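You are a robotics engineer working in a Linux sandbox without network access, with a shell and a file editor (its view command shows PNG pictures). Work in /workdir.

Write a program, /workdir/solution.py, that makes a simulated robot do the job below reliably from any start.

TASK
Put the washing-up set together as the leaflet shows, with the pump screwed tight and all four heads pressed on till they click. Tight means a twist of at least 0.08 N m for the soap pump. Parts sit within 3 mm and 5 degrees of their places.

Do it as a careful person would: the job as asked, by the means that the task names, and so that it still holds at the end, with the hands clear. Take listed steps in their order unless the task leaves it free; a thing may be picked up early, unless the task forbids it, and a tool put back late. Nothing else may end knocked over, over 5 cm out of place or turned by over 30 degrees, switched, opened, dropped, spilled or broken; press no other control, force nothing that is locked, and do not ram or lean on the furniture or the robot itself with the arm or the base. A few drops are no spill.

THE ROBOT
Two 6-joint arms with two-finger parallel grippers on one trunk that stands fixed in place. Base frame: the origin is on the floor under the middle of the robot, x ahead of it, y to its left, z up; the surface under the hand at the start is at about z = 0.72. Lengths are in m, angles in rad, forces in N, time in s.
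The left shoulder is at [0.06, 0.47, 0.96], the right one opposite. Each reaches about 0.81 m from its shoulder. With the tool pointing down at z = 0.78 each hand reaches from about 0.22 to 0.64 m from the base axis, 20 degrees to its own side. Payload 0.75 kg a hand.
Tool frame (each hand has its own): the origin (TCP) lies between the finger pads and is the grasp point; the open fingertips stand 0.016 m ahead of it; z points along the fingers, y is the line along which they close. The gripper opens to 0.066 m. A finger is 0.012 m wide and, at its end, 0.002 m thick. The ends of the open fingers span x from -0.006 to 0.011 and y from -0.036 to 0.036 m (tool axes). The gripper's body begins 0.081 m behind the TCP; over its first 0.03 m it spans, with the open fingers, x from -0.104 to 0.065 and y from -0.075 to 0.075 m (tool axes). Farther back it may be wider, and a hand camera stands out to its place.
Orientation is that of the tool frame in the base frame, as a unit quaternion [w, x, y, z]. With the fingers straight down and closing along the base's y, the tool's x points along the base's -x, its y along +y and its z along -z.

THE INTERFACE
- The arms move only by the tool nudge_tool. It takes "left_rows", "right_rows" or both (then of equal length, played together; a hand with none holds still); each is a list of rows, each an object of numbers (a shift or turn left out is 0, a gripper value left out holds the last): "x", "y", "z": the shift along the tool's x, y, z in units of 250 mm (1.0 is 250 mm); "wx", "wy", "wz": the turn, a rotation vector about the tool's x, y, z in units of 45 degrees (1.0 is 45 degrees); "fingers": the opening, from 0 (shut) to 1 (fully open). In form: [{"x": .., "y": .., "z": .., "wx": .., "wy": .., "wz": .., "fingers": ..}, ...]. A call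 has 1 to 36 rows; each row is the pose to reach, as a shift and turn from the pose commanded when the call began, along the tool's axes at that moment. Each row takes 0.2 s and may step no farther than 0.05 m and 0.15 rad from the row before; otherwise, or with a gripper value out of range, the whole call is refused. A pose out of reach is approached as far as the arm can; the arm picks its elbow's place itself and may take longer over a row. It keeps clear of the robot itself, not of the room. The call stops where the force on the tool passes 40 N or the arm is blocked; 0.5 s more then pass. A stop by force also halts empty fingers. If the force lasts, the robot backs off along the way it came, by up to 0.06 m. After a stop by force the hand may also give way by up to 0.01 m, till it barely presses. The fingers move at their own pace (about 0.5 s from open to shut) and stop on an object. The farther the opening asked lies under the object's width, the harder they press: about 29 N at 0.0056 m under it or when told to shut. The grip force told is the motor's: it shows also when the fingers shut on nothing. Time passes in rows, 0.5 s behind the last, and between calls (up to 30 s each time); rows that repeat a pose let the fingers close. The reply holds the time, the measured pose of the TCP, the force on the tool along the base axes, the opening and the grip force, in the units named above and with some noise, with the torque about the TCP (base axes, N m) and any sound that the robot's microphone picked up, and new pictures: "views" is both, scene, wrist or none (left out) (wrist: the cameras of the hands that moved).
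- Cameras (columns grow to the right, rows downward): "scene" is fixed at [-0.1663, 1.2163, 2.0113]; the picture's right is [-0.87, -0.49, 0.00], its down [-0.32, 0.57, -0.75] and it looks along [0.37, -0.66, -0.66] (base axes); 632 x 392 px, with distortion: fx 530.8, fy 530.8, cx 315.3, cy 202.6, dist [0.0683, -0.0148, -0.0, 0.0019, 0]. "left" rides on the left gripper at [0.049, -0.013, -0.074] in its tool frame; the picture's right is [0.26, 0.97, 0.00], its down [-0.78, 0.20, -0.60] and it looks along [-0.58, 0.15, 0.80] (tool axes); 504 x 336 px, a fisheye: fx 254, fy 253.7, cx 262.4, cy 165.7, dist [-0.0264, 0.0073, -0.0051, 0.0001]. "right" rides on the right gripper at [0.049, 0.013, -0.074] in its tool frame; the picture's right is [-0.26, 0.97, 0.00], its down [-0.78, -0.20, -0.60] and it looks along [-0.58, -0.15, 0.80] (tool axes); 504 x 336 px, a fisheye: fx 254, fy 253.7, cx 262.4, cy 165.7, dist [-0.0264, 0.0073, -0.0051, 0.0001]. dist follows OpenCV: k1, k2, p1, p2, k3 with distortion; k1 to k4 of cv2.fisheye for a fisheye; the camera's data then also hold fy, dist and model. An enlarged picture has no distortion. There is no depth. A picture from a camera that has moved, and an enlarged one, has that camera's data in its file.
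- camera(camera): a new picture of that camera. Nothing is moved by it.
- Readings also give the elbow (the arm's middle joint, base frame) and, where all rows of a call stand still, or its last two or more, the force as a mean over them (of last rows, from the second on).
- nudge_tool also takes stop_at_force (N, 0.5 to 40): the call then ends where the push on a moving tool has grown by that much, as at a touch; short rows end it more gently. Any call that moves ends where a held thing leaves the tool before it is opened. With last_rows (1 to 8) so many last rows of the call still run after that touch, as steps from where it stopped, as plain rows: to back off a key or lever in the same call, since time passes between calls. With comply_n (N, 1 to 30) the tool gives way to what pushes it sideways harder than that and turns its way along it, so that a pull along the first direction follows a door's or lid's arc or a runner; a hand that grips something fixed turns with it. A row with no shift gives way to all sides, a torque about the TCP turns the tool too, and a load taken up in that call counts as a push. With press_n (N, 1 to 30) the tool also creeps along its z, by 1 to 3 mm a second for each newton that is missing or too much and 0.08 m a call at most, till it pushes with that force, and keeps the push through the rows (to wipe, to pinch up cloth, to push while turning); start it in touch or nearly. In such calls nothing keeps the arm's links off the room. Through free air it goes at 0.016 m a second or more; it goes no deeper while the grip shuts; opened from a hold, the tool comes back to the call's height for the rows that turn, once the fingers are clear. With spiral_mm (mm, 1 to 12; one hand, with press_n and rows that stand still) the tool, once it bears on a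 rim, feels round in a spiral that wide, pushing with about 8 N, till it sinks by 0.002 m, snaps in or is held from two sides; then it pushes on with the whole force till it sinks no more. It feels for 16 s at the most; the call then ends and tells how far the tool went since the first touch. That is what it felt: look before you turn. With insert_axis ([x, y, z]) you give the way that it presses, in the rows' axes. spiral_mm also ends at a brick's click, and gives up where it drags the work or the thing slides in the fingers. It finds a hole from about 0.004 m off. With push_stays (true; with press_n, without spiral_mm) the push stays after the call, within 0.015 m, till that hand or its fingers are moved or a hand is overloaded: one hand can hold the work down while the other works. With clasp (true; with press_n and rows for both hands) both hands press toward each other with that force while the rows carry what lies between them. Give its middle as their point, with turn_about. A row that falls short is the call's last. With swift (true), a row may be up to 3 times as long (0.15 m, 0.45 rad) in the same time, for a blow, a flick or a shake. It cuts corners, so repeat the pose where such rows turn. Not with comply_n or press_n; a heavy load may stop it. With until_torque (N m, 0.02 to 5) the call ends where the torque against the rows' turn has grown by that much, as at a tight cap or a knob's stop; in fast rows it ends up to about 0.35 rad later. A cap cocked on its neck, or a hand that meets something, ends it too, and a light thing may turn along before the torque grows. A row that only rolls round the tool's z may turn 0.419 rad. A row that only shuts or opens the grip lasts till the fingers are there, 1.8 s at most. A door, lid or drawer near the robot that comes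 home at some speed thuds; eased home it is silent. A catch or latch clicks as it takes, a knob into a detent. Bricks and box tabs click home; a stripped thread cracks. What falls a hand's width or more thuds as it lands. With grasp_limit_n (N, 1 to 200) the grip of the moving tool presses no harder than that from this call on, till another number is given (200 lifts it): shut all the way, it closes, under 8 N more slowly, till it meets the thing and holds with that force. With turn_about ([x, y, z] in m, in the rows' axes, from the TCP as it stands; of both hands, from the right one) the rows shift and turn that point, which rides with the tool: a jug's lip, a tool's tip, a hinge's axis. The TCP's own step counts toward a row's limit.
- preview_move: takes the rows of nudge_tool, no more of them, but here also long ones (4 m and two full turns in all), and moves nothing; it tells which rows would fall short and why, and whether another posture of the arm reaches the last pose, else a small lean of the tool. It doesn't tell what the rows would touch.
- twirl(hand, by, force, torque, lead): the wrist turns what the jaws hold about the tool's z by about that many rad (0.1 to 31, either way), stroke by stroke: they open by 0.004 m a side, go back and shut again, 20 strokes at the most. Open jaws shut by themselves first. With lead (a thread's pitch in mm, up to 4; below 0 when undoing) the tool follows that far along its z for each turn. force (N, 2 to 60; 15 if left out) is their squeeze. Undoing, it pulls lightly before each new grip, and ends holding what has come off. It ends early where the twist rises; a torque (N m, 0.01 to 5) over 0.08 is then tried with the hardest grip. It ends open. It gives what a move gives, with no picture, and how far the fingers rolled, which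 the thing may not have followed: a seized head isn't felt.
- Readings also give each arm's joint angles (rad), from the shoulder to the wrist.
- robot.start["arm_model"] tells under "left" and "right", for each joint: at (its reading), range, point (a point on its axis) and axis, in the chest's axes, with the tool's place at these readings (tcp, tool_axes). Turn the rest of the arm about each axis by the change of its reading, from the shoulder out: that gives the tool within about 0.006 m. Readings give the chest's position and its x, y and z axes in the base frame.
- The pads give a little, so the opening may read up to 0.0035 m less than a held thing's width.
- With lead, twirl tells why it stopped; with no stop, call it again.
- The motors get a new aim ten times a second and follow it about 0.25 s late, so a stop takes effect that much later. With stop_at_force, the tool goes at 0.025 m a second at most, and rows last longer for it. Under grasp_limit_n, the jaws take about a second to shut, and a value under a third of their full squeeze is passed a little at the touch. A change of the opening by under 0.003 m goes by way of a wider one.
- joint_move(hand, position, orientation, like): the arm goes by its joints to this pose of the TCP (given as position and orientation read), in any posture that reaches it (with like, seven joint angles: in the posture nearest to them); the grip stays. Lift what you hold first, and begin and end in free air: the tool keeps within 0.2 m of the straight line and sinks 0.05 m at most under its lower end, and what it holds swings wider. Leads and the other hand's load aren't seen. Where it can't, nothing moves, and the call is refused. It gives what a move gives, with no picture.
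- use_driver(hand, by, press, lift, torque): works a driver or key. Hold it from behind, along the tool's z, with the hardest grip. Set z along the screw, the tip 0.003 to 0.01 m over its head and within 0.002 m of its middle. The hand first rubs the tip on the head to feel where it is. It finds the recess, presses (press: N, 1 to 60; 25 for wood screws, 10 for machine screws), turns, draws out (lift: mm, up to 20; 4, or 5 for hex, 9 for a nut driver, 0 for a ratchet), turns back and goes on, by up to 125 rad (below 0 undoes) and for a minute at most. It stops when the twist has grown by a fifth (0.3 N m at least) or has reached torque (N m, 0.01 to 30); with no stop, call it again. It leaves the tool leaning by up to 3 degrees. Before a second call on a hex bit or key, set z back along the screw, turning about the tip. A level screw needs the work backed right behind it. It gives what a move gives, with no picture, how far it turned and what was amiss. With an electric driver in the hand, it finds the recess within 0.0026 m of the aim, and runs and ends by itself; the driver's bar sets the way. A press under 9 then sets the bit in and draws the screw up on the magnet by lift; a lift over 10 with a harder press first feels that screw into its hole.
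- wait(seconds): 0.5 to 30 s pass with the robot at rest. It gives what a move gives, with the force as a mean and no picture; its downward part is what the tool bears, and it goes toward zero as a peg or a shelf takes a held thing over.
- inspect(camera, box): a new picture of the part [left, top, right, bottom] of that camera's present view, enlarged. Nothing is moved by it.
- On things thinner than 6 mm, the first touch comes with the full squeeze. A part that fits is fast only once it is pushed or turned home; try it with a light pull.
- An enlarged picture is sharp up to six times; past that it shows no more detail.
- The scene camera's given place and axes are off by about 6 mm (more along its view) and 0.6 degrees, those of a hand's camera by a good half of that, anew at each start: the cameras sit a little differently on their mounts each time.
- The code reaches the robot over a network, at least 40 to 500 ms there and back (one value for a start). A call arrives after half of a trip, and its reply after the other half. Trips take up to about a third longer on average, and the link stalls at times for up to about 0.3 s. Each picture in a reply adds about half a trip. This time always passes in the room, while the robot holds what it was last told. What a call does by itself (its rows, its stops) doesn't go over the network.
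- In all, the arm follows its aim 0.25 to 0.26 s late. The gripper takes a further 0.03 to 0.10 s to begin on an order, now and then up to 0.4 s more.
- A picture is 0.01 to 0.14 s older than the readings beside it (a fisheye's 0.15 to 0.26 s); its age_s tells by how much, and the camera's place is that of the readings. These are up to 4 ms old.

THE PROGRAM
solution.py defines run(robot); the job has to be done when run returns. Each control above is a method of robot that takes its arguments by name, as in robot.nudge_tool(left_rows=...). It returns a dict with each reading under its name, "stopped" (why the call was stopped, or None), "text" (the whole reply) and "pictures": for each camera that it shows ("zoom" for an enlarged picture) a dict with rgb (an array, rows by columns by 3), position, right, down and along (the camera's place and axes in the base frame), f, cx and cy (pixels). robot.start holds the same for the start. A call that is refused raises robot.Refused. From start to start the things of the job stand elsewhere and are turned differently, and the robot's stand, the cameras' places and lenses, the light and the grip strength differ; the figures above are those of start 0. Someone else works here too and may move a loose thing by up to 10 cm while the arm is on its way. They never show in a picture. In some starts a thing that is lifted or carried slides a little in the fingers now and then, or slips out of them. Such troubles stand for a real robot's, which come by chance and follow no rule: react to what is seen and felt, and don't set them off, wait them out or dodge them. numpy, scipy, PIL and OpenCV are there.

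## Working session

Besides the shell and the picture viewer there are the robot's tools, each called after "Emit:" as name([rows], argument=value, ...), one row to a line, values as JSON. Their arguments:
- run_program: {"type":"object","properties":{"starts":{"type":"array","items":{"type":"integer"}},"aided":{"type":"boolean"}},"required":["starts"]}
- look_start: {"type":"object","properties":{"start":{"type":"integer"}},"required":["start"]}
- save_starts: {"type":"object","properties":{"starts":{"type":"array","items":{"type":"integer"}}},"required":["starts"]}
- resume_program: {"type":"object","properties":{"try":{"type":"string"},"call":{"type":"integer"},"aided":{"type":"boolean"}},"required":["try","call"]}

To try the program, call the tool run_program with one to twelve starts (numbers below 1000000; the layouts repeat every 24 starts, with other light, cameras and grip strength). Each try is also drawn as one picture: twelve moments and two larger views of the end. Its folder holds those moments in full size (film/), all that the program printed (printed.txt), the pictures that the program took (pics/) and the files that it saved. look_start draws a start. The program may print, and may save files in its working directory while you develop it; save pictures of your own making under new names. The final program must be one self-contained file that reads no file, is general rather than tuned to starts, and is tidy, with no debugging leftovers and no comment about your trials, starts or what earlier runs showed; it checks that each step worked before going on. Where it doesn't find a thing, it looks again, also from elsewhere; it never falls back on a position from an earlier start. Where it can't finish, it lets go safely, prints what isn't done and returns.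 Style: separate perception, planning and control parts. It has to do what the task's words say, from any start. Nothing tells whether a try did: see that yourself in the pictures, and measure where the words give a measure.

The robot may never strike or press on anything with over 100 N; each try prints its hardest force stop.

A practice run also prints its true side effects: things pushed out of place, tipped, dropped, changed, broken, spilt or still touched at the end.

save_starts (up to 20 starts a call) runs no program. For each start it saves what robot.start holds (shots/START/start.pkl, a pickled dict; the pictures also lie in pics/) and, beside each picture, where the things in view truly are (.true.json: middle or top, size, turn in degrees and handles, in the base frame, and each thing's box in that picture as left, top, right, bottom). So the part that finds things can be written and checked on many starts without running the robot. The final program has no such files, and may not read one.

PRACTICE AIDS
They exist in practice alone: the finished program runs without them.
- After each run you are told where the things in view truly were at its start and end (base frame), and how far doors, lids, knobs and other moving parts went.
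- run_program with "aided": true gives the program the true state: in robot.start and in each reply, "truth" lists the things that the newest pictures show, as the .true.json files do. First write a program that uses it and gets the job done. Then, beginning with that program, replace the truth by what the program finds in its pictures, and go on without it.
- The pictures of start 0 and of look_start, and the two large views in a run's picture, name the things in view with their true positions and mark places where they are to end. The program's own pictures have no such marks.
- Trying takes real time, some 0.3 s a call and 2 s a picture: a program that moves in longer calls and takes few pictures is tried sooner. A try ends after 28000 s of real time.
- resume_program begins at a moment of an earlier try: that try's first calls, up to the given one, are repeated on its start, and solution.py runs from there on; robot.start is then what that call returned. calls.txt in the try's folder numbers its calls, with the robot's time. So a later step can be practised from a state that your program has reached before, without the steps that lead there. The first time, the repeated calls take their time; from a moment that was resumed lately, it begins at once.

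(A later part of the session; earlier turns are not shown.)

```bash
cd /workdir; cat src/i_routes.py src/j_grasps.py
```

```text
# ======================================================================================
# Planning: free room, routes, viewpoints and grasps
# ======================================================================================

class Relief:
    """The heights of the table and of all on it, for telling how much room points have."""

    CELL = 2 * MM
    CORNER = np.array([0.0, -0.9])
    CELLS = (520, 860)
    RADII = np.array([0, 2, 4, 8, 12, 20, 30, 44]) * MM

    def __init__(self, world, without=(), lowest=TABLE):
        heights = np.full(self.CELLS, TABLE, np.float32)
        x, y = (self.CORNER[k] + self.CELL * np.arange(self.CELLS[k]) for k in (0, 1))
        heights[x < BASE_FRONT] = BASE_TOP
        x, y = x - world.table_middle()[0], y - world.table_middle()[1]
        heights[:, np.abs(y) < LEAFLET_HALF_WIDTH] += np.clip(LEAFLET_SLOPE * (x - LEAFLET_FOOT), 0, 0.28)[:, None]
        heights[x > TABLE_BACK] = heights[:, y < -TABLE_HALF_WIDTH] = TABLE + 1
        for part in world.known - set(without) - set(world.held.values()):
            points = apply(world.pose(part), part.cloud)
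            np.maximum.at(heights, self.cells(points), points[:, 2].astype(np.float32))
        heights = np.maximum(heights, np.float32(lowest))
        sizes = np.round(2 * self.RADII / self.CELL).astype(int) + 1
        self.layers = np.dstack([cv2.dilate(heights, cv2.getStructuringElement(cv2.MORPH_ELLIPSE, (n, n))) for n in sizes])

    @classmethod
    def cells(cls, points):
        cells = np.clip(((points[..., :2] - cls.CORNER) / cls.CELL).astype(int), 0, np.array(cls.CELLS) - 1)
        return cells[..., 0], cells[..., 1]

    def heights(self, points):
        return self.layers[self.cells(points) + (0,)]

    def room(self, points, beside_only=False):
        """Each point's distance from the relief, up to the largest radius; negative inside it."""
        above = points[..., 2:].astype(np.float32) - self.layers[self.cells(points)]
        if beside_only:
            above = np.sign(above)
        beside = np.hypot(np.maximum(above[..., 1:], 0), self.RADII[:-1].astype(np.float32)).min(axis=-1)
        return np.minimum(np.minimum(above[..., 0], beside), self.RADII[-1])


def spread_points(poses, points):
    """The points at each pose of a stack."""
    return points @ np.swapaxes(poses[..., :3, :3], -1, -2) + poses[..., None, :3, 3]


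@lru_cache(64)
def finger_points(opening):
    sections = np.array(FINGER_SECTIONS, float)
    points = []
    for z in (16, 12, 8, 3, -2, -8, -15, -22, -32, -44, -54):
        x0, x1, inner, outer = (np.interp(z, sections[:, 0], sections[:, k]) for k in range(1, 5))
        points += [(x, sign * (y + opening / MM / 2), z)
                   for x in (x0, (x0 + x1) / 2, x1) for y in (inner, outer) for sign in (-1, 1)]
    return np.array(points) * MM


class Bulk:
    """Points that stand for a hand and its load in the tool frame, each with a radius."""

    def __init__(self, side, opening, load=np.zeros((0, 3))):
        groups = ((finger_points(opening), 0), (ARMS[side].body_points, 10 * MM), (load, 2 * MM))
        self.points = np.vstack([points for points, _ in groups])
        self.radii = np.concatenate([np.full(len(points), radius) for points, radius in groups])

    @classmethod
    def of(cls, world, side):
        if side not in world.held:
            return cls(side, FULL_OPENING)
        part = world.held[side]
        return cls(side, world.openings[side], apply(inverse(world.tool(side)) @ world.pose(part), part.spots[0][::3]))

    def room(self, relief, tools):
        return (relief.room(spread_points(tools, self.points)) - self.radii).min(axis=-1)


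HAND_BALLS = np.array([(2, 0, 0, 42), (3, 0, -45, 58), (3, 55, -80, 30), (3, -55, -80, 30), (48, 0, -86, 30),
                       (-78, 0, -107, 45), (0, 0, -125, 50), (0, 0, -195, 55)]) * MM


def arm_balls(world, side, tools):
    """Centres and radii of balls that cover the load, the hand and the forearm at each tool pose."""
    arm, balls = ARMS[side], HAND_BALLS
    if side in world.held:
        part = world.held[side]
        balls = np.vstack([np.r_[apply(inverse(world.tool(side)), world.middle(part)), part.shape.radius], balls])
    waist, upper = arm.steps(arm.solve(tools))[:2]
    elbow = (waist @ upper)[..., None, :3, 3] + arm.shoulder
    hand = spread_points(tools, balls[:, :3])
    share = np.linspace(0, 0.8, 5)[:, None]
    forearm = elbow * (1 - share) + hand[..., -1:, :] * share
    return np.concatenate([hand, forearm], axis=-2), np.r_[balls[:, 3], np.full(5, 55 * MM)]


def room_between_arms(world, side, tools, other_tool=None, first_ball=0):
    """The room that there truly is, or that the robot believes there is if that is much less."""
    other = OTHER[side]
    true = tools, world.tool(other) if other_tool is None else other_tool
    read = [ARMS[s].forward(world.joints_for(s, at)) for s, at in zip((side, other), true)]
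    rooms = []
    for mine, theirs in (true, read):
        (centres, radii), (others, other_radii) = arm_balls(world, side, mine), arm_balls(world, other, theirs)
        room = norm(centres[..., None, :] - others, axis=-1) - radii[:, None] - other_radii
        rooms.append(room[..., first_ball:, first_ball:].min(axis=(-1, -2)))
    return np.minimum(rooms[0], rooms[1] + 10 * MM)


def joint_path(side, corners):
    """Joint angles along straight joint moves, in steps that one row can take."""
    arm, path = ARMS[side], []
    for a, b in zip(corners, corners[1:]):
        poses = arm.forward(np.linspace(a, b, 21))
        way = norm(np.diff(poses[:, :3, 3], axis=0), axis=1).max()
        turn = norm(rot_vector(poses[1:, :3, :3] @ np.swapaxes(poses[:-1, :3, :3], 1, 2)), axis=1).max()
        count = int(np.ceil(max(20 * way / 0.044, 20 * turn / 0.135, np.abs(b - a).max() / 0.25)))
        path.extend(np.linspace(a, b, count + 1)[1:])
    return np.array(path or corners[-1:])


CRUISING = TABLE + 0.125        # over any loose part, wherever it may have been put meanwhile


def plan_route(world, relief, side, goal, alone=True):
    """Joint angles along the lowest way to a tool pose that keeps the hand and its load clear of things.

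    An arm that moves alone also draws back as far as it takes to pass the other one.
    """
    arm, bulk = ARMS[side], Bulk.of(world, side)
    ends = np.array([world.joints[side], world.joints_for(side, goal)])
    tools = world.tool_at(side, ends)
    places, room, apart = tools[:, :3, 3], bulk.room(relief, tools), room_between_arms(world, side, tools)
    reach = norm(places[:, :2] - arm.shoulder[:2], axis=1)
    heights = [0, *(places[:, 2].max() + np.array([0, 0.025, 0.05, 0.08, 0.12, 0.16, 0.22]))]
    best = -np.inf, None
    for drawn_back, height in itertools.product((0, 0.3, 0.6, 1) if alone else (0,), heights):
        raised = ends.copy()
        raised[:, 1] -= np.minimum(np.maximum(height - places[:, 2], 0) / reach, 0.7)
        corners = [ends[0], raised[0], *(raised + drawn_back * (arm.PARKED - raised) * [1, 1, 1, 1, 1, 0]), raised[1], ends[1]]
        way = world.tool_at(side, np.vstack([np.linspace(a, b, 2 + int(np.abs(b - a).max() / 0.05))
                                             for a, b in zip(corners, corners[1:])]))
        easing = 0.25 * norm(way[:, None, :3, 3] - places, axis=2) - 3 * MM
        spare = (bulk.room(relief, way) - np.minimum((room + easing).min(axis=1), 28 * MM)).min()
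        midway = norm(way[:, None, :2, 3] - places[:, :2], axis=2).min(axis=1) > 0.06
        spare = spread_points(way[midway], bulk.points)[..., 2].min(initial=CRUISING + spare) - CRUISING
        if alone:
            spare = (room_between_arms(world, side, way) - np.minimum((apart + easing).min(axis=1), 10 * MM)).min(initial=spare)
        if spare > best[0]:
            best = spare, corners
        if spare > -1e-6:
            break
    return joint_path(side, best[1])


def heading_from(side, target):
    outward = target - ARMS[side].shoulder
    return np.arctan2(outward[1], outward[0])


def viewing_pose(world, side, target, sight, distance, roll=0.0, raised=17 * DEG):
    """Tool poses that look along the sight lines at a target, which shows above the fingertips."""
    mount = world.mount(side)
    ahead = mount[:3, :3] @ [0, -np.sin(raised), np.cos(raised)]
    heading, pitch = np.arctan2(sight[..., 1], sight[..., 0]), angle_between(sight, -UP)
    facing = rot_z(heading) @ rot_y(-pitch) @ rot_z(heading_from(side, target) - heading + roll)
    rotation = facing @ rot_y(np.pi) @ rot_between(ahead, UP)
    return pose(rotation, target - sight * np.asarray(distance)[..., None] - rotation @ mount[:3, 3])


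def sight_line(heading, pitch):
    """The direction that leans by pitch from straight down toward the heading."""
    return np.stack([np.sin(pitch) * np.cos(heading), np.sin(pitch) * np.sin(heading), -np.cos(pitch)], axis=-1)


def plan_view(world, relief, side, points, blockers, distance, liking, other_tools=()):
    """A tool pose, clear of the other arm's poses too, that shows the points; liking rates sight lines and rolls."""
    arm, target = ARMS[side], points.mean(axis=0)
    heading, pitch, roll, stretch = (a.ravel() for a in np.meshgrid(
        np.arange(0, 360, 15) * DEG, np.arange(5, 80, 10) * DEG, np.arange(-90, 91, 30) * DEG, (1, 1.25, 1.6)))
    sight = sight_line(heading, pitch)
    tools = viewing_pose(world, side, target, sight, distance * stretch, roll)
    joints = arm.solve(tools)
    cost = (stretch - 1 - liking(sight, roll) + 0.08 * np.abs(joints - world.joints[side]).max(axis=1)
            + 0.1 * np.abs(joints[:, 3]) + np.where(arm.ease(joints) > 0.12, 0, np.inf))
    order = np.argsort(cost)[:min(900, np.isfinite(cost).sum())]
    free = ((Bulk.of(world, side).room(relief, tools[order]) > 25 * MM)
            & (arm.ease(world.joints_for(side, tools[order])) > 0.03))
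    for other_tool in (world.tool(OTHER[side]), *other_tools):
        free &= room_between_arms(world, side, tools[order], other_tool) > 20 * MM
    best = np.inf, None
    for k in order[free][:150]:
        if cost[k] >= best[0]:
            break
        hidden = 1 - in_sight(target - sight[k] * distance * stretch[k], points, blockers).mean()
        if cost[k] + 2 * hidden < best[0]:
            best = cost[k] + 2 * hidden, tools[k]
    return best[1]


def survey_poses(world, side):
    """Tool poses whose pictures cover this arm's side of the table, from the outside inward."""
    arm, poses = ARMS[side], []
    targets = ((-0.15, 0.68), (-0.2, 0.5), (-0.15, 0.33), (0.17, 0.5), (0.12, 0.68), (0.4, 0.68),
               (0.55, 0.5), (0.45, 0.33), (1.0, 0.36), (0.92, 0.53), (0.68, 0.68))
    for k, (heading, radius) in enumerate(targets):
        target, eye = (arm.shoulder * [1, 1, 0] + rot_z(arm.sign * turn) @ [out, 0, z] for turn, out, z in (
            (heading, radius, TABLE + 0.02), (max(heading, 0.08), 0.06 + 0.6 * radius, TABLE + 0.33)))
        poses.append(viewing_pose(world, side, target, unit(target - eye), norm(target - eye),
                                  (-1) ** k * 14 * DEG, 10 * DEG))
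    return poses


@dataclass
class Grasp:
    hold: np.ndarray        # the tool's pose in the part's frame
    width: float
    back: float             # how far the tool has to back off to be clear of the part
    cost: float
    firm: bool
    spare: float = 14 * MM  # by how much the fingers open wider than the part

    @property
    def opening(self):
        return min(self.width + self.spare, FULL_OPENING)

    @property
    def parting(self):
        return min(self.width + 8 * MM, FULL_OPENING)

    def at(self, hold):
        return replace(self, hold=hold)


@lru_cache(None)
def grasps_of(part):
    grasps = []
    for pinch in part.pinches:
        between = pose(rot_z(pinch.turn * DEG), np.array([pinch.x, pinch.y, pinch.height]) * MM)
        for angle, roll in itertools.product(range(pinch.angles[0], pinch.angles[1] + 1, 10), (0, np.pi)):
            hold = between @ pose(rot_y(np.pi + angle * DEG) @ rot_z(roll)) @ shift(*-PINCH_POINT)
            points = apply(inverse(hold), part.spots[0])
            near = (np.abs(points[:, 0]) < 20 * MM) & (np.abs(points[:, 1]) < 40 * MM)
            grasps.append(Grasp(hold, pinch.width * MM, 38 * MM - points[near, 2].min(), pinch.cost, pinch.firm))
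    return grasps


@lru_cache(None)
def makeshift_grasps_of(part):
    """Shallow and slanting pinches, for getting a part out of an awkward spot."""
    return [replace(grasp, hold=grasp.hold @ shift(*PINCH_POINT) @ pose(rot_x(slant * DEG)) @ shift(*-PINCH_POINT - 2 * MM * UP),
                    cost=grasp.cost + 1 + abs(slant) / 15, firm=False, spare=8 * MM)
            for grasp in grasps_of(part) for slant in ((0, -12, 12) if grasp.width < 50 * MM else (0,))]


def posture_cost(side, joints):
    """Stretched elbows, straight wrists and joints near their ends work badly."""
    ease, q = ARMS[side].ease(joints), np.moveaxis(joints, -1, 0)
    shortfalls = (1.1 - q[2]) / 0.55, (0.6 - q[4]) / 0.4, (0.25 - ease) / 0.3
    cost = sum(np.maximum(s, 0) ** 2 for s in shortfalls) + 0.05 * q[3] ** 2 + 0.03 * q[5] ** 2
    return np.where(ease > 0.04, cost, np.inf)


@lru_cache(None)
def hand_cloud(side, millimetres):
    shapes = ARMS[side].hand_shapes(np.eye(4), millimetres * MM)
    return [apply(at, shape.scatter(500)[0]) for shape, at in shapes]


def hands_clear(giver, given, taken):
    """Whether both hands can be on the part, and can come and go along their own axes."""
    relative = inverse(given.hold) @ taken.hold
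    if relative[2, 2] > 0.1 or norm(apply(relative, PINCH_POINT) - PINCH_POINT) < 15 * MM:
        return False
    own = hand_cloud(giver, round(given.width / MM)) + hand_cloud(giver, round(given.opening / MM))
    tree = cKDTree(np.vstack(own))
    return all(np.isinf(tree.query(apply(relative @ shift(z=-back), points), distance_upper_bound=room)[0]).all()
               for opening, back in ((taken.width, 0), (taken.opening, 0), (taken.opening, 15 * MM))
               for points, room in zip(hand_cloud(OTHER[giver], round(opening / MM)), (7 * MM, 7 * MM, 30 * MM)))


MEETING_POSES = pose(Rotation.random(900, random_state=0).as_matrix(),
                     np.tile([(0.38, 0, 1.02), (0.36, 0.1, 1.02), (0.36, -0.1, 1.02)], (300, 1)))


@dataclass
class Step:
    """A planned move of one hand, with the cost of it and of all that follows."""
    cost: float = np.inf
    side: str = None
    grasp: Grasp = None
    at: np.ndarray = None   # the part's pose


def cheapest(steps):
    return min([Step(), *steps], key=lambda step: step.cost)


class GraspPlanner:
    """Finds how to bring a part to one of its goal poses: in one hand, or passed to the other."""

    PASSING = 1.3
    LIFT = 40 * MM

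    def __init__(self, world, part, goals, rise, exact=True, grasps=grasps_of):
        self.world, self.part, self.rise, self.exact, self.grasps = world, part, rise, exact, grasps(part)
        self.relief = Relief(world, [part])
        self.goals = (np.reshape(goals, (-1, 1, 4, 4)) @ part.symmetries).reshape(-1, 4, 4)

    def _best(self, side, grasp, poses, rise, opening, tilt_cost=0.8):
        """The best of a part's poses for having it in this grasp there, coming from above or going up."""
        tools = poses @ grasp.hold
        cost = posture_cost(side, ARMS[side].solve(tools)) + np.where(tools[:, 2, 2] > 0.05, np.inf, 0)
        some = np.argsort(cost)[:min(14, np.isfinite(cost).sum())]
        if not len(some):
            return Step()
        tools = tools[some]
        ways = np.stack([tools, tools @ shift(z=-grasp.back / 2), tools @ shift(z=-grasp.back), shift(z=rise) @ tools])
        room = Bulk(side, opening).room(self.relief, ways[:3]).min(axis=0)
        cost = (np.array([1, 0.01, 0.2, 0.3]) @ posture_cost(side, self.world.joints_for(side, ways))
                + np.where(room > 1 * MM, 2.5 * np.exp(-room / (3.5 * MM)), np.inf) + tilt_cost * (1 + tools[:, 2, 2]))
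        return Step(cost.min(), side, grasp, poses[some[cost.argmin()]])

    def placing(self, side, grasp):
        if self.exact and not grasp.firm:
            return Step()
        return self._best(side, grasp, self.goals, self.rise, grasp.parting, 2.5 if self.exact else 0.8)

    @cached_property
    def placings(self):
        return {side: [self.placing(side, grasp) for grasp in self.grasps] for side in ARMS}

    def passing(self, giver, given, worst=np.inf):
        """How and where the other hand best takes the part over."""
        taker, best = OTHER[giver], Step(worst)
        symmetries = self.part.symmetries if self.part.fold else self.part.symmetries[::3]
        tools = MEETING_POSES
        own = 0.5 * posture_cost(giver, ARMS[giver].solve(tools))
        tools, own = tools[own < 0.4], own[own < 0.4]
        for placing in sorted(self.placings[taker], key=lambda step: step.cost + (step.grasp.cost if step.grasp else 0)):
            onward = self.PASSING + placing.cost + (placing.grasp.cost if placing.grasp else 0)
            if not onward + 0.2 < best.cost:
                break
            for symmetry in symmetries:
                taken = placing.grasp.at(symmetry @ placing.grasp.hold)
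                if hands_clear(giver, given, taken):
                    best = cheapest([best, self._meeting(giver, given, taken, tools, own + onward)])
        return best if best.side else Step()

    def _meeting(self, giver, given, taken, tools, cost):
        taker, poses = OTHER[giver], tools @ inverse(given.hold)
        others = poses @ taken.hold
        cost = cost + 0.3 * (1 + given.hold[:3, 2] @ taken.hold[:3, 2]) + sum(
            0.25 * posture_cost(side, ARMS[side].solve(at @ shift(z=-back)))
            for side, at, back in ((taker, others, 0), (taker, others, taken.back + 0.03), (giver, tools, given.back + 0.03)))
        for k in np.argsort(cost)[:8]:
            if all(Bulk(side, FULL_OPENING).room(self.relief, at) > 25 * MM
                   and ARMS[side].ease(self.world.joints_for(side, at)) > 0.1
                   for side, at in ((giver, tools[k]), (taker, others[k]))) \
                    and room_between_arms(self.world, giver, tools[k], others[k], -11) > 0:
                return Step(cost[k], taker, taken, poses[k])
        return Step()

    def picking(self, lift=LIFT, may_pass=True):
        """How best to take the part from where it lies."""
        poses = self.world.pose(self.part) @ self.part.symmetries
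        picks = [(self._best(side, grasp, poses, lift, grasp.opening), placing)
                 for side in ARMS for grasp, placing in zip(self.grasps, self.placings[side])]
        picks = sorted(((pick.cost + pick.grasp.cost, pick, placing) for pick, placing in picks if pick.cost < np.inf),
                       key=lambda item: item[0])
        best = cheapest(Step(cost + placing.cost, pick.side, pick.grasp, pick.at) for cost, pick, placing in picks)
        for cost, pick, _ in picks[:24] if may_pass else ():
            passing = self.passing(pick.side, pick.grasp, best.cost - cost)
            best = cheapest([best, Step(cost + passing.cost, pick.side, pick.grasp, pick.at)])
        return best


def footprint_distance(at, part, points):
    """How far points lie beside the rectangle under an upright part."""
    beyond = np.abs(apply(inverse(at), points)[..., :2]) - part.shape.corners.max(axis=0)[:2]
    return norm(np.maximum(beyond, 0), axis=-1)


def stand_way(world, goal):
    """The stand's poses on a straight slide to a place."""
    at = world.pose(STAND)
    return [shift(*share * (goal - at[:2, 3])) @ at for share in np.linspace(0, 1, 8)]


def in_stands_way(world, goal, things, margin):
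    way = stand_way(world, goal)
    found = []
    for part in things:
        if part in world.known:
            points = apply(world.pose(part), part.shape.edge_points[::5])
            distances = [footprint_distance(at, STAND, points).min() for at in way]
            if min(distances) < min(margin, distances[0] - 1 * MM) or distances[0] == 0 and part in LOOSE:
                found.append(part)
    return found


def stand_cost(world, place):
    """How awkward the work would be with the stand at a place."""
    at = pose(world.pose(STAND)[:3, :3], (*place, TABLE))
    holder, sockets = (apply(at, np.array(points) * MM)[:, :2] for points in (
        [(-39, -27, 0), (28, -27, 0)], [(-65, 45, 0), (65, 45, 0)]))
    limits = (("left", holder, 0.535), ("right", holder, 0.6), ("left", sockets, 0.63), ("right", sockets, 0.59))
    return sum((max(norm(points - ARMS[side].shoulder[:2], axis=1).max() - most, 0) / 0.03) ** 2
               for side, points, most in limits)


def plan_stand(world):
    """Where to slide the stand so that both arms reach all its seats, and what that saves."""
    here = world.pose(STAND)[:2, 3]
    near_edge = here[0] - apply(world.pose(STAND), STAND.shape.corners)[:, 0].min()
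    places = np.mgrid[BASE_FRONT + near_edge + 0.04:0.5:0.015, -0.12:0.12:0.015].reshape(2, -1).T
    costs = np.array([stand_cost(world, place) + 1.3 + 3 * norm(place - here) for place in places])
    best = stand_cost(world, here), here
    for k in np.argsort(costs):
        if costs[k] < best[0] and not in_stands_way(world, places[k], (BEECH, WALNUT), 12 * MM):
            cost = costs[k] + 0.7 * len(in_stands_way(world, places[k], LOOSE, 28 * MM))
            best = min(best, (cost, places[k]), key=lambda item: item[0])
    return best[1]


def free_places(world, part, keep_clear, count=40):
    """Resting poses on open, level spots in easy reach of each arm, away from the given poses of the stand."""
    rest, relief = part.rests[0], Relief(world, [part])
    yaws = np.arange(0, 360 / (1 if rest[0] else part.fold or 12), 30) * DEG
    grid = np.mgrid[0.27:0.62:0.025, -0.55:0.56:0.025, 0:1].reshape(3, -1).T
    poses = (pose(place=grid)[:, None] @ [part.resting(rest, yaw, UP) for yaw in yaws]).reshape(-1, 4, 4)
    middle = part.shape.middle
    points = spread_points(poses, middle + 1.2 * (part.spots[0][::7] - middle))
    floor = world.floor(points)
    poses[:, 2, 3] += floor[:, 0] - TABLE
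    room = relief.room(points * [1, 1, 0] + UP * (TABLE + BOARD_THICKNESS + 10 * MM), beside_only=True).min(axis=1)
    good = (room >= 12 * MM) & (np.ptp(floor, axis=1) == 0) & world.on_table(points, 0.03).all(axis=1)
    for at in keep_clear:
        good &= footprint_distance(at, STAND, points).min(axis=1) > 0.05
    chosen = []
    for arm in ARMS.values():
        cost = np.abs(norm((points.mean(axis=1) - arm.shoulder)[:, :2], axis=1) - 0.46) + 0.1 * np.abs(poses[:, 1, 3]) - 3 * room
        chosen += [k for k in np.argsort(cost) if good[k]][:count * len(yaws) // 12]
    return poses[chosen]
```

```bash
cd /workdir; cat src/k_motion.py src/l_scout.py
```

```text
# ======================================================================================
# Control: moving the arms
# ======================================================================================

class Trouble(Exception):
    """A step did not go as planned."""


class Servo:
    """Turns wanted joint angles into aims. A soft joint sags, and friction holds it back."""

    FRICTION = np.array([0.06, 0.55, 0.3, 0.06, 0.13, 0.1]) * DEG
    LEANING_FRICTION = np.array([0, 0.33, 0, 0, 0, 0]) * DEG       # more, as the upper arm leans out
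    REVERSAL_GAIN = 6

    def __init__(self, joints):
        self.sag = np.array([0.1, -0.4, 0.0, -0.3, -0.2, 0.1]) * DEG
        self.restart(joints)

    def restart(self, joints):
        """The robot has set its aim to where the arm is."""
        self.wanted = self.aim = joints
        self.lead, self.push = np.zeros((2, 6))

    def aim_for(self, joints):
        friction = self.FRICTION + self.LEANING_FRICTION * np.sin(joints[1])
        self.lead = np.clip(self.lead + self.REVERSAL_GAIN * (joints - self.wanted), -friction, friction)
        self.wanted = joints
        return joints + self.sag + self.lead + self.push

    def learn(self, joints):
        """The present aim has brought the joints here."""
        self.sag = np.clip(self.sag + wrap(self.wanted - joints), -4 * DEG, 4 * DEG)
        self.wanted = joints


@dataclass
class Track:
    """A straight way on which a tool comes in to a pose."""
    side: str
    home: np.ndarray
    axis: np.ndarray        # points back along the way
    point: np.ndarray       # what has to keep to the way, in the tool frame

    def at(self, height):
        return shift(*self.axis * height) @ self.home


class Motion:
    """Moves the tools to true poses."""

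    ROWS = 36
    CAUGHT = 4.5 * MM       # a tool that lags this much has met something

    def __init__(self, robot, world):
        self.robot, self.world = robot, world
        self.reply = robot.start
        self.servos = {side: Servo(world.joints[side]) for side in ARMS}

    def take(self, reply):
        self.reply = reply
        self.world.read(reply)

    def _aims(self, side, path):
        """Aims for a path of joint angles, with steps that are too long for a row divided."""
        servo = self.servos[side]
        aims = [servo.aim]
        for joints in path:
            aim = servo.aim_for(joints)
            step = twist_between(*ARMS[side].forward([aims[-1], aim]))
            aims.extend(np.linspace(aims[-1], aim, int(max(norm(step[:3]) / 0.048, norm(step[3:]) / 0.145)) + 2)[1:])
        return aims[1:]

    def _rows(self, side, aims, opening):
        arm, rows = ARMS[side], []
        for step in inverse(arm.forward(self.servos[side].aim)) @ arm.forward(aims):
            values = np.r_[step[:3, 3] / 0.25, rot_vector(step[:3, :3]) / (45 * DEG)]
            rows.append(dict(zip(("x", "y", "z", "wx", "wy", "wz"), values.tolist())))
            if opening is not None:
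                rows[-1]["fingers"] = float(np.clip(opening / FULL_OPENING, 0, 1))
        return rows

    def play(self, paths, opening=None, **options):
        """Send each arm along its path of joint angles."""
        paths = {side: self._aims(side, path) for side, path in paths.items()}
        count = max(len(path) for path in paths.values())
        for first in range(0, count, self.ROWS):
            rows = range(first, min(first + self.ROWS, count))
            aims = {side: [path[min(k, len(path) - 1)] for k in rows] for side, path in paths.items()}
            self.take(self.robot.nudge_tool(**options, **{f"{s}_rows": self._rows(s, aims[s], opening) for s in aims}))
            cut_short = self.reply["stopped"]
            for side, servo in ((side, self.servos[side]) for side in aims):
                servo.aim = aims[side][-1]
                if self.reply["stopped"] or f"{side} hand out of reach" in self.reply["text"]:
                    servo.restart(self.world.joints[side])
                    cut_short = cut_short or "out of reach"
            if cut_short:
                raise Trouble(f"a move ended early: {cut_short}")

    def travel(self, goals, opening=None):
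        """Bring tools to their goals through free air."""
        relief = Relief(self.world)
        paths = {side: plan_route(self.world, relief, side, goal, len(goals) == 1) for side, goal in goals.items()}
        self.play({side: [*path, path[-1]] for side, path in paths.items()}, opening)
        for side in goals:
            self.learn(side)

    def park(self, *sides):
        for side in sides:
            arm = ARMS[side]
            if np.abs(self.world.joints[side] - arm.PARKED).max() > 0.1:
                self.travel({side: self.world.tool_at(side, arm.PARKED)})

    def learn(self, side, apart_from=np.zeros(3), point=np.zeros(3)):
        """Put the tool's miss down to sag, apart from a point's miss along a direction."""
        world, servo = self.world, self.servos[side]
        tool = world.tool(side)
        miss = apply(world.tool_at(side, servo.wanted), point) - apply(tool, point)
        servo.learn(world.joints_for(side, shift(*apart_from * (miss @ apart_from)) @ tool))

    def line(self, side, goal, pace=15 * MM, opening=None, **options):
        """Move a tool straight to a pose, by at most pace in each row."""
        start = self.world.tool_at(side, self.servos[side].wanted)
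        way = twist_between(start, goal)
        count = int(max(norm(way[:3]) / pace, norm(way[3:]) / 0.1)) + 1
        tools = np.array([moved(start, way * k / count) for k in range(1, count + 1)])
        self.play({side: self.world.joints_for(side, tools)}, opening, **options)

    def rise(self, side, height):
        """Go straight up, in stages, as the arm sags by an unknown amount when it takes up a load."""
        start = self.world.tool(side)
        for stage in np.linspace(0, height, 2 + int(height / 0.03))[1:]:
            self.line(side, shift(z=stage) @ start, 7 * MM)
            self.learn(side)

    def grip(self, side, opening, rows=3, **options):
        self.play({side: [self.servos[side].wanted] * rows}, opening, **options)

    def relax(self, side):
        """Let the next aim press no way."""
        servo = self.servos[side]
        servo.wanted, (servo.lead, servo.push) = self.world.joints[side], np.zeros((2, 6))

    def miss(self, side, goal, point):
        """The way from a point that rides with the tool to where the goal pose has it."""
        return apply(goal, point) - apply(self.world.tool(side), point)

    def height(self, track):
        return -self.miss(track.side, track.home, track.point) @ track.axis

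    def centre(self, track, lowest, within, rounds=6):
        """In free air, correct the tool till it is close to the track."""
        for _ in range(rounds):
            height = self.height(track)
            if norm(self.miss(track.side, track.at(height), track.point)) < within and \
                    norm(twist_between(self.world.tool(track.side), track.home)[3:]) < within / 0.06:
                return
            self.line(track.side, track.at(max(height - 0.3 * MM, lowest)))
            self.learn(track.side)

    def advance(self, track, to, step):
        """Go along the track to a height; False if the tool comes to rest on something before."""
        height = asked = self.height(track)
        while height > to + 1 * MM:
            way, before = min(step if height == asked else 2.5 * MM, max(height - to, 2 * MM)), height
            stalled, asked = height > asked, asked - way
            self.line(track.side, track.at(asked), 6 * MM)
            height = self.height(track)
            if before - height > 0.7 * way:
                asked = height
                self.learn(track.side)
            else:
                self.learn(track.side, track.axis, track.point)
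            if stalled and height - asked > self.CAUGHT or self.reply[f"{track.side}_wrist_force"][2] > 15:
                return False
        return True


# ======================================================================================
# Control: looking, grasping and fitting
# ======================================================================================

class Scout:
    """Moves the cameras about, to find things and to measure where they are."""

    CALIBRATION_VIEWS = ((0, 15, 0, 0.3), (40, 45, 0, 0.26), (0, 20, 75, 0.24),       # heading, pitch, roll, distance
                         (0, 55, 0, 0.25), (0, 20, -75, 0.24), (-40, 45, 0, 0.26))

    def __init__(self, world, eyes, motion):
        self.world, self.eyes, self.motion = world, eyes, motion

    def take_stock(self):
        """Find the stand, learn the arms' errors from it, and then find all the rest."""
        world, views = self.world, self.survey()
        at, score = max((Finder(world, [view for view in views if view.side == side]).find(STAND, most_views=1)
                         for side in ARMS), key=lambda found: found[1])
        if score < Finder.LIKELY:
            raise Trouble("the stand was not found")
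        world.put(STAND, pose(rot_z(yaw_of(at)), (*at[:2, 3], TABLE)), spread((25, 25, 0.1), (0.02, 0.02, 5)))
        self.motion.park(*ARMS)
        for side in ARMS:
            self._calibrate(side)
        for view in views:
            self.eyes.revise(view)
        finder, doubtful = Finder(world, views), []
        for board in (WALNUT, BEECH):
            world.put(board, finder.find_board(board)[0], spread(3, 1))
        for part in LOOSE:
            at, score = finder.find(part)
            if score > Finder.POSSIBLE:
                world.put(part, at, spread(4, 4))
            if score < Finder.LIKELY:
                doubtful.append(part)
        return doubtful

    def survey(self):
        views = []
        for goals in zip(survey_poses(self.world, "left"), survey_poses(self.world, "right")[::-1]):
            self.motion.travel(dict(zip(ARMS, goals)), FULL_OPENING)
            views += [self.eyes.shoot(side, Eyes.WIDE) for side in ARMS]
        return views

    def _calibrate(self, side):
        world, seen = self.world, 0
        for k, (heading, pitch, roll, distance) in enumerate(self.CALIBRATION_VIEWS):
            points = apply(world.pose(STAND), STAND.spots[0][::20])
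            wanted = sight_line(heading_from(side, points.mean(axis=0)) + heading * DEG, pitch * DEG)
            tool = plan_view(world, Relief(world, lowest=CRUISING - 25 * MM), side, points, [], distance,
                             lambda sights, rolls: -3 * angle_between(sights, wanted) - np.abs(rolls - roll * DEG))
            if tool is not None:
                self.motion.travel({side: tool})
                if k < 2:
                    self.eyes.look_at_fingers(side)
                seen += self.eyes.look(side, STAND)[0]
        self.motion.park(side)
        if seen < 3:
            raise Trouble(f"the {side} camera does not make out the stand")

    def circle(self, side, points, distance, pitch, ignoring, other_tools=()):
        """Move a camera to see the points from one direction after another."""
        world, target, earlier = self.world, points.mean(axis=0), []
        outward = heading_from(side, target)
        first = np.sign(wrap(outward - heading_from(side, world.tool(side)[:3, 3]))) or 1
        blockers = world.shapes(ignoring) + ARMS[OTHER[side]].hand_shapes(world.tool(OTHER[side]), world.openings[OTHER[side]])
        for turn in (50, -50, 0, 90):
            wanted = sight_line(outward + first * turn * DEG, pitch)

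            def liking(sights, rolls):
                apart = sum(np.minimum(angle_between(sights, sight), 1.1) for sight in earlier)
                return apart - 0.8 * angle_between(sights, wanted) - 0.1 * np.abs(rolls)

            tool = plan_view(world, Relief(world), side, points, blockers, distance, liking, other_tools)
            if tool is not None:
                self.motion.travel({side: tool}, FULL_OPENING)
                earlier.append(target - world.belief.pose(ARMS[side].camera)[:3, 3])
                yield

    def free_side(self, place):
        """The empty hand that is nearest to a place; an idle other hand gets out of its way."""
        side = min(set(ARMS) - set(self.world.held), key=lambda s: norm((place - ARMS[s].shoulder)[:2]))
        if not self.world.held:
            self.motion.park(OTHER[side])
        return side

    def locate(self, part):
        """Measure from close by how a part lies on the table; search for it if it is not where it was."""
        world = self.world
        if part in world.known and self._measure(part):
            return
        for search in (self._search_nearby, self._search_everywhere):
            world.known.discard(part)
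            at, score = search(part)
            if score > Finder.POSSIBLE:
                world.put(part, at, spread(4, 4))
                if self._measure(part):
                    return
        world.known.discard(part)
        raise Trouble(f"the {part.name} was not found")

    def _measure(self, part):
        world, eyes = self.world, self.eyes
        points, side = apply(world.pose(part), part.spots[0][::16]), self.free_side(world.middle(part))
        stops = self.circle(side, points, 0.14 + 1.3 * part.shape.radius, 35 * DEG, [part])
        views = [eyes.shoot(side, eyes.box_around(side, points, 30 * MM)) for _ in itertools.islice(stops, 2)]
        at, score = Finder(world, views).find(part, apply(world.pose(part), part.mark), 40 * MM)
        if score < Finder.POSSIBLE:
            return False
        if part is STAND:
            world.put(STAND, pose(rot_z(yaw_of(at)), (*at[:2, 3], TABLE)), spread((4, 4, 0.1), (0.02, 0.02, 2)))
        else:
            world.put(part, inverse(views[-1].pose) @ at, spread(1.5, 2), "picture")
            world.belief.attach(part.name, None)
        return eyes.track(views[-1], part) + score > 0.85

    def _search_nearby(self, part):
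        world = self.world
        if part.name not in world.belief.nodes:
            return None, 0.0
        near = np.r_[world.middle(part)[:2], TABLE + 20 * MM]
        side, points = self.free_side(near), near + 0.08 * rot_z(np.arange(8) * np.pi / 4)[:, 0]
        views = [self.eyes.shoot(side, Eyes.WIDE) for _ in self.circle(side, points, 0.33, 25 * DEG, [part])]
        return Finder(world, views).find(part, near, 0.2)

    def _search_everywhere(self, part):
        if self.world.held:
            return None, 0.0
        self.motion.park(*ARMS)
        return Finder(self.world, self.survey()).find(part)

    def joint_of(self, seat):
        """Points on a part and on what it goes on, about where the two meet."""
        world = self.world
        mouth = apply(world.seated_pose(seat), UP * seat.ledges[0] * MM)
        points = np.vstack([apply(world.pose(part), part.spots[0][::8]) for part in (seat.on, seat.part)])
        return points[norm(points - mouth, axis=1) < 90 * MM]

    def watch(self, side, seat, other_tools=()):
        """Measure a part against what it goes on, from two directions; tells how often each was seen."""
        points, seen = self.joint_of(seat), np.zeros(2, int)
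        for _ in self.circle(side, points, 0.22, 55 * DEG, [seat.on, seat.part], other_tools):
            seen += self.eyes.look(side, seat.on, seat.part, focus=points)
            if seen.min() == 2:
                break
        return seen
```

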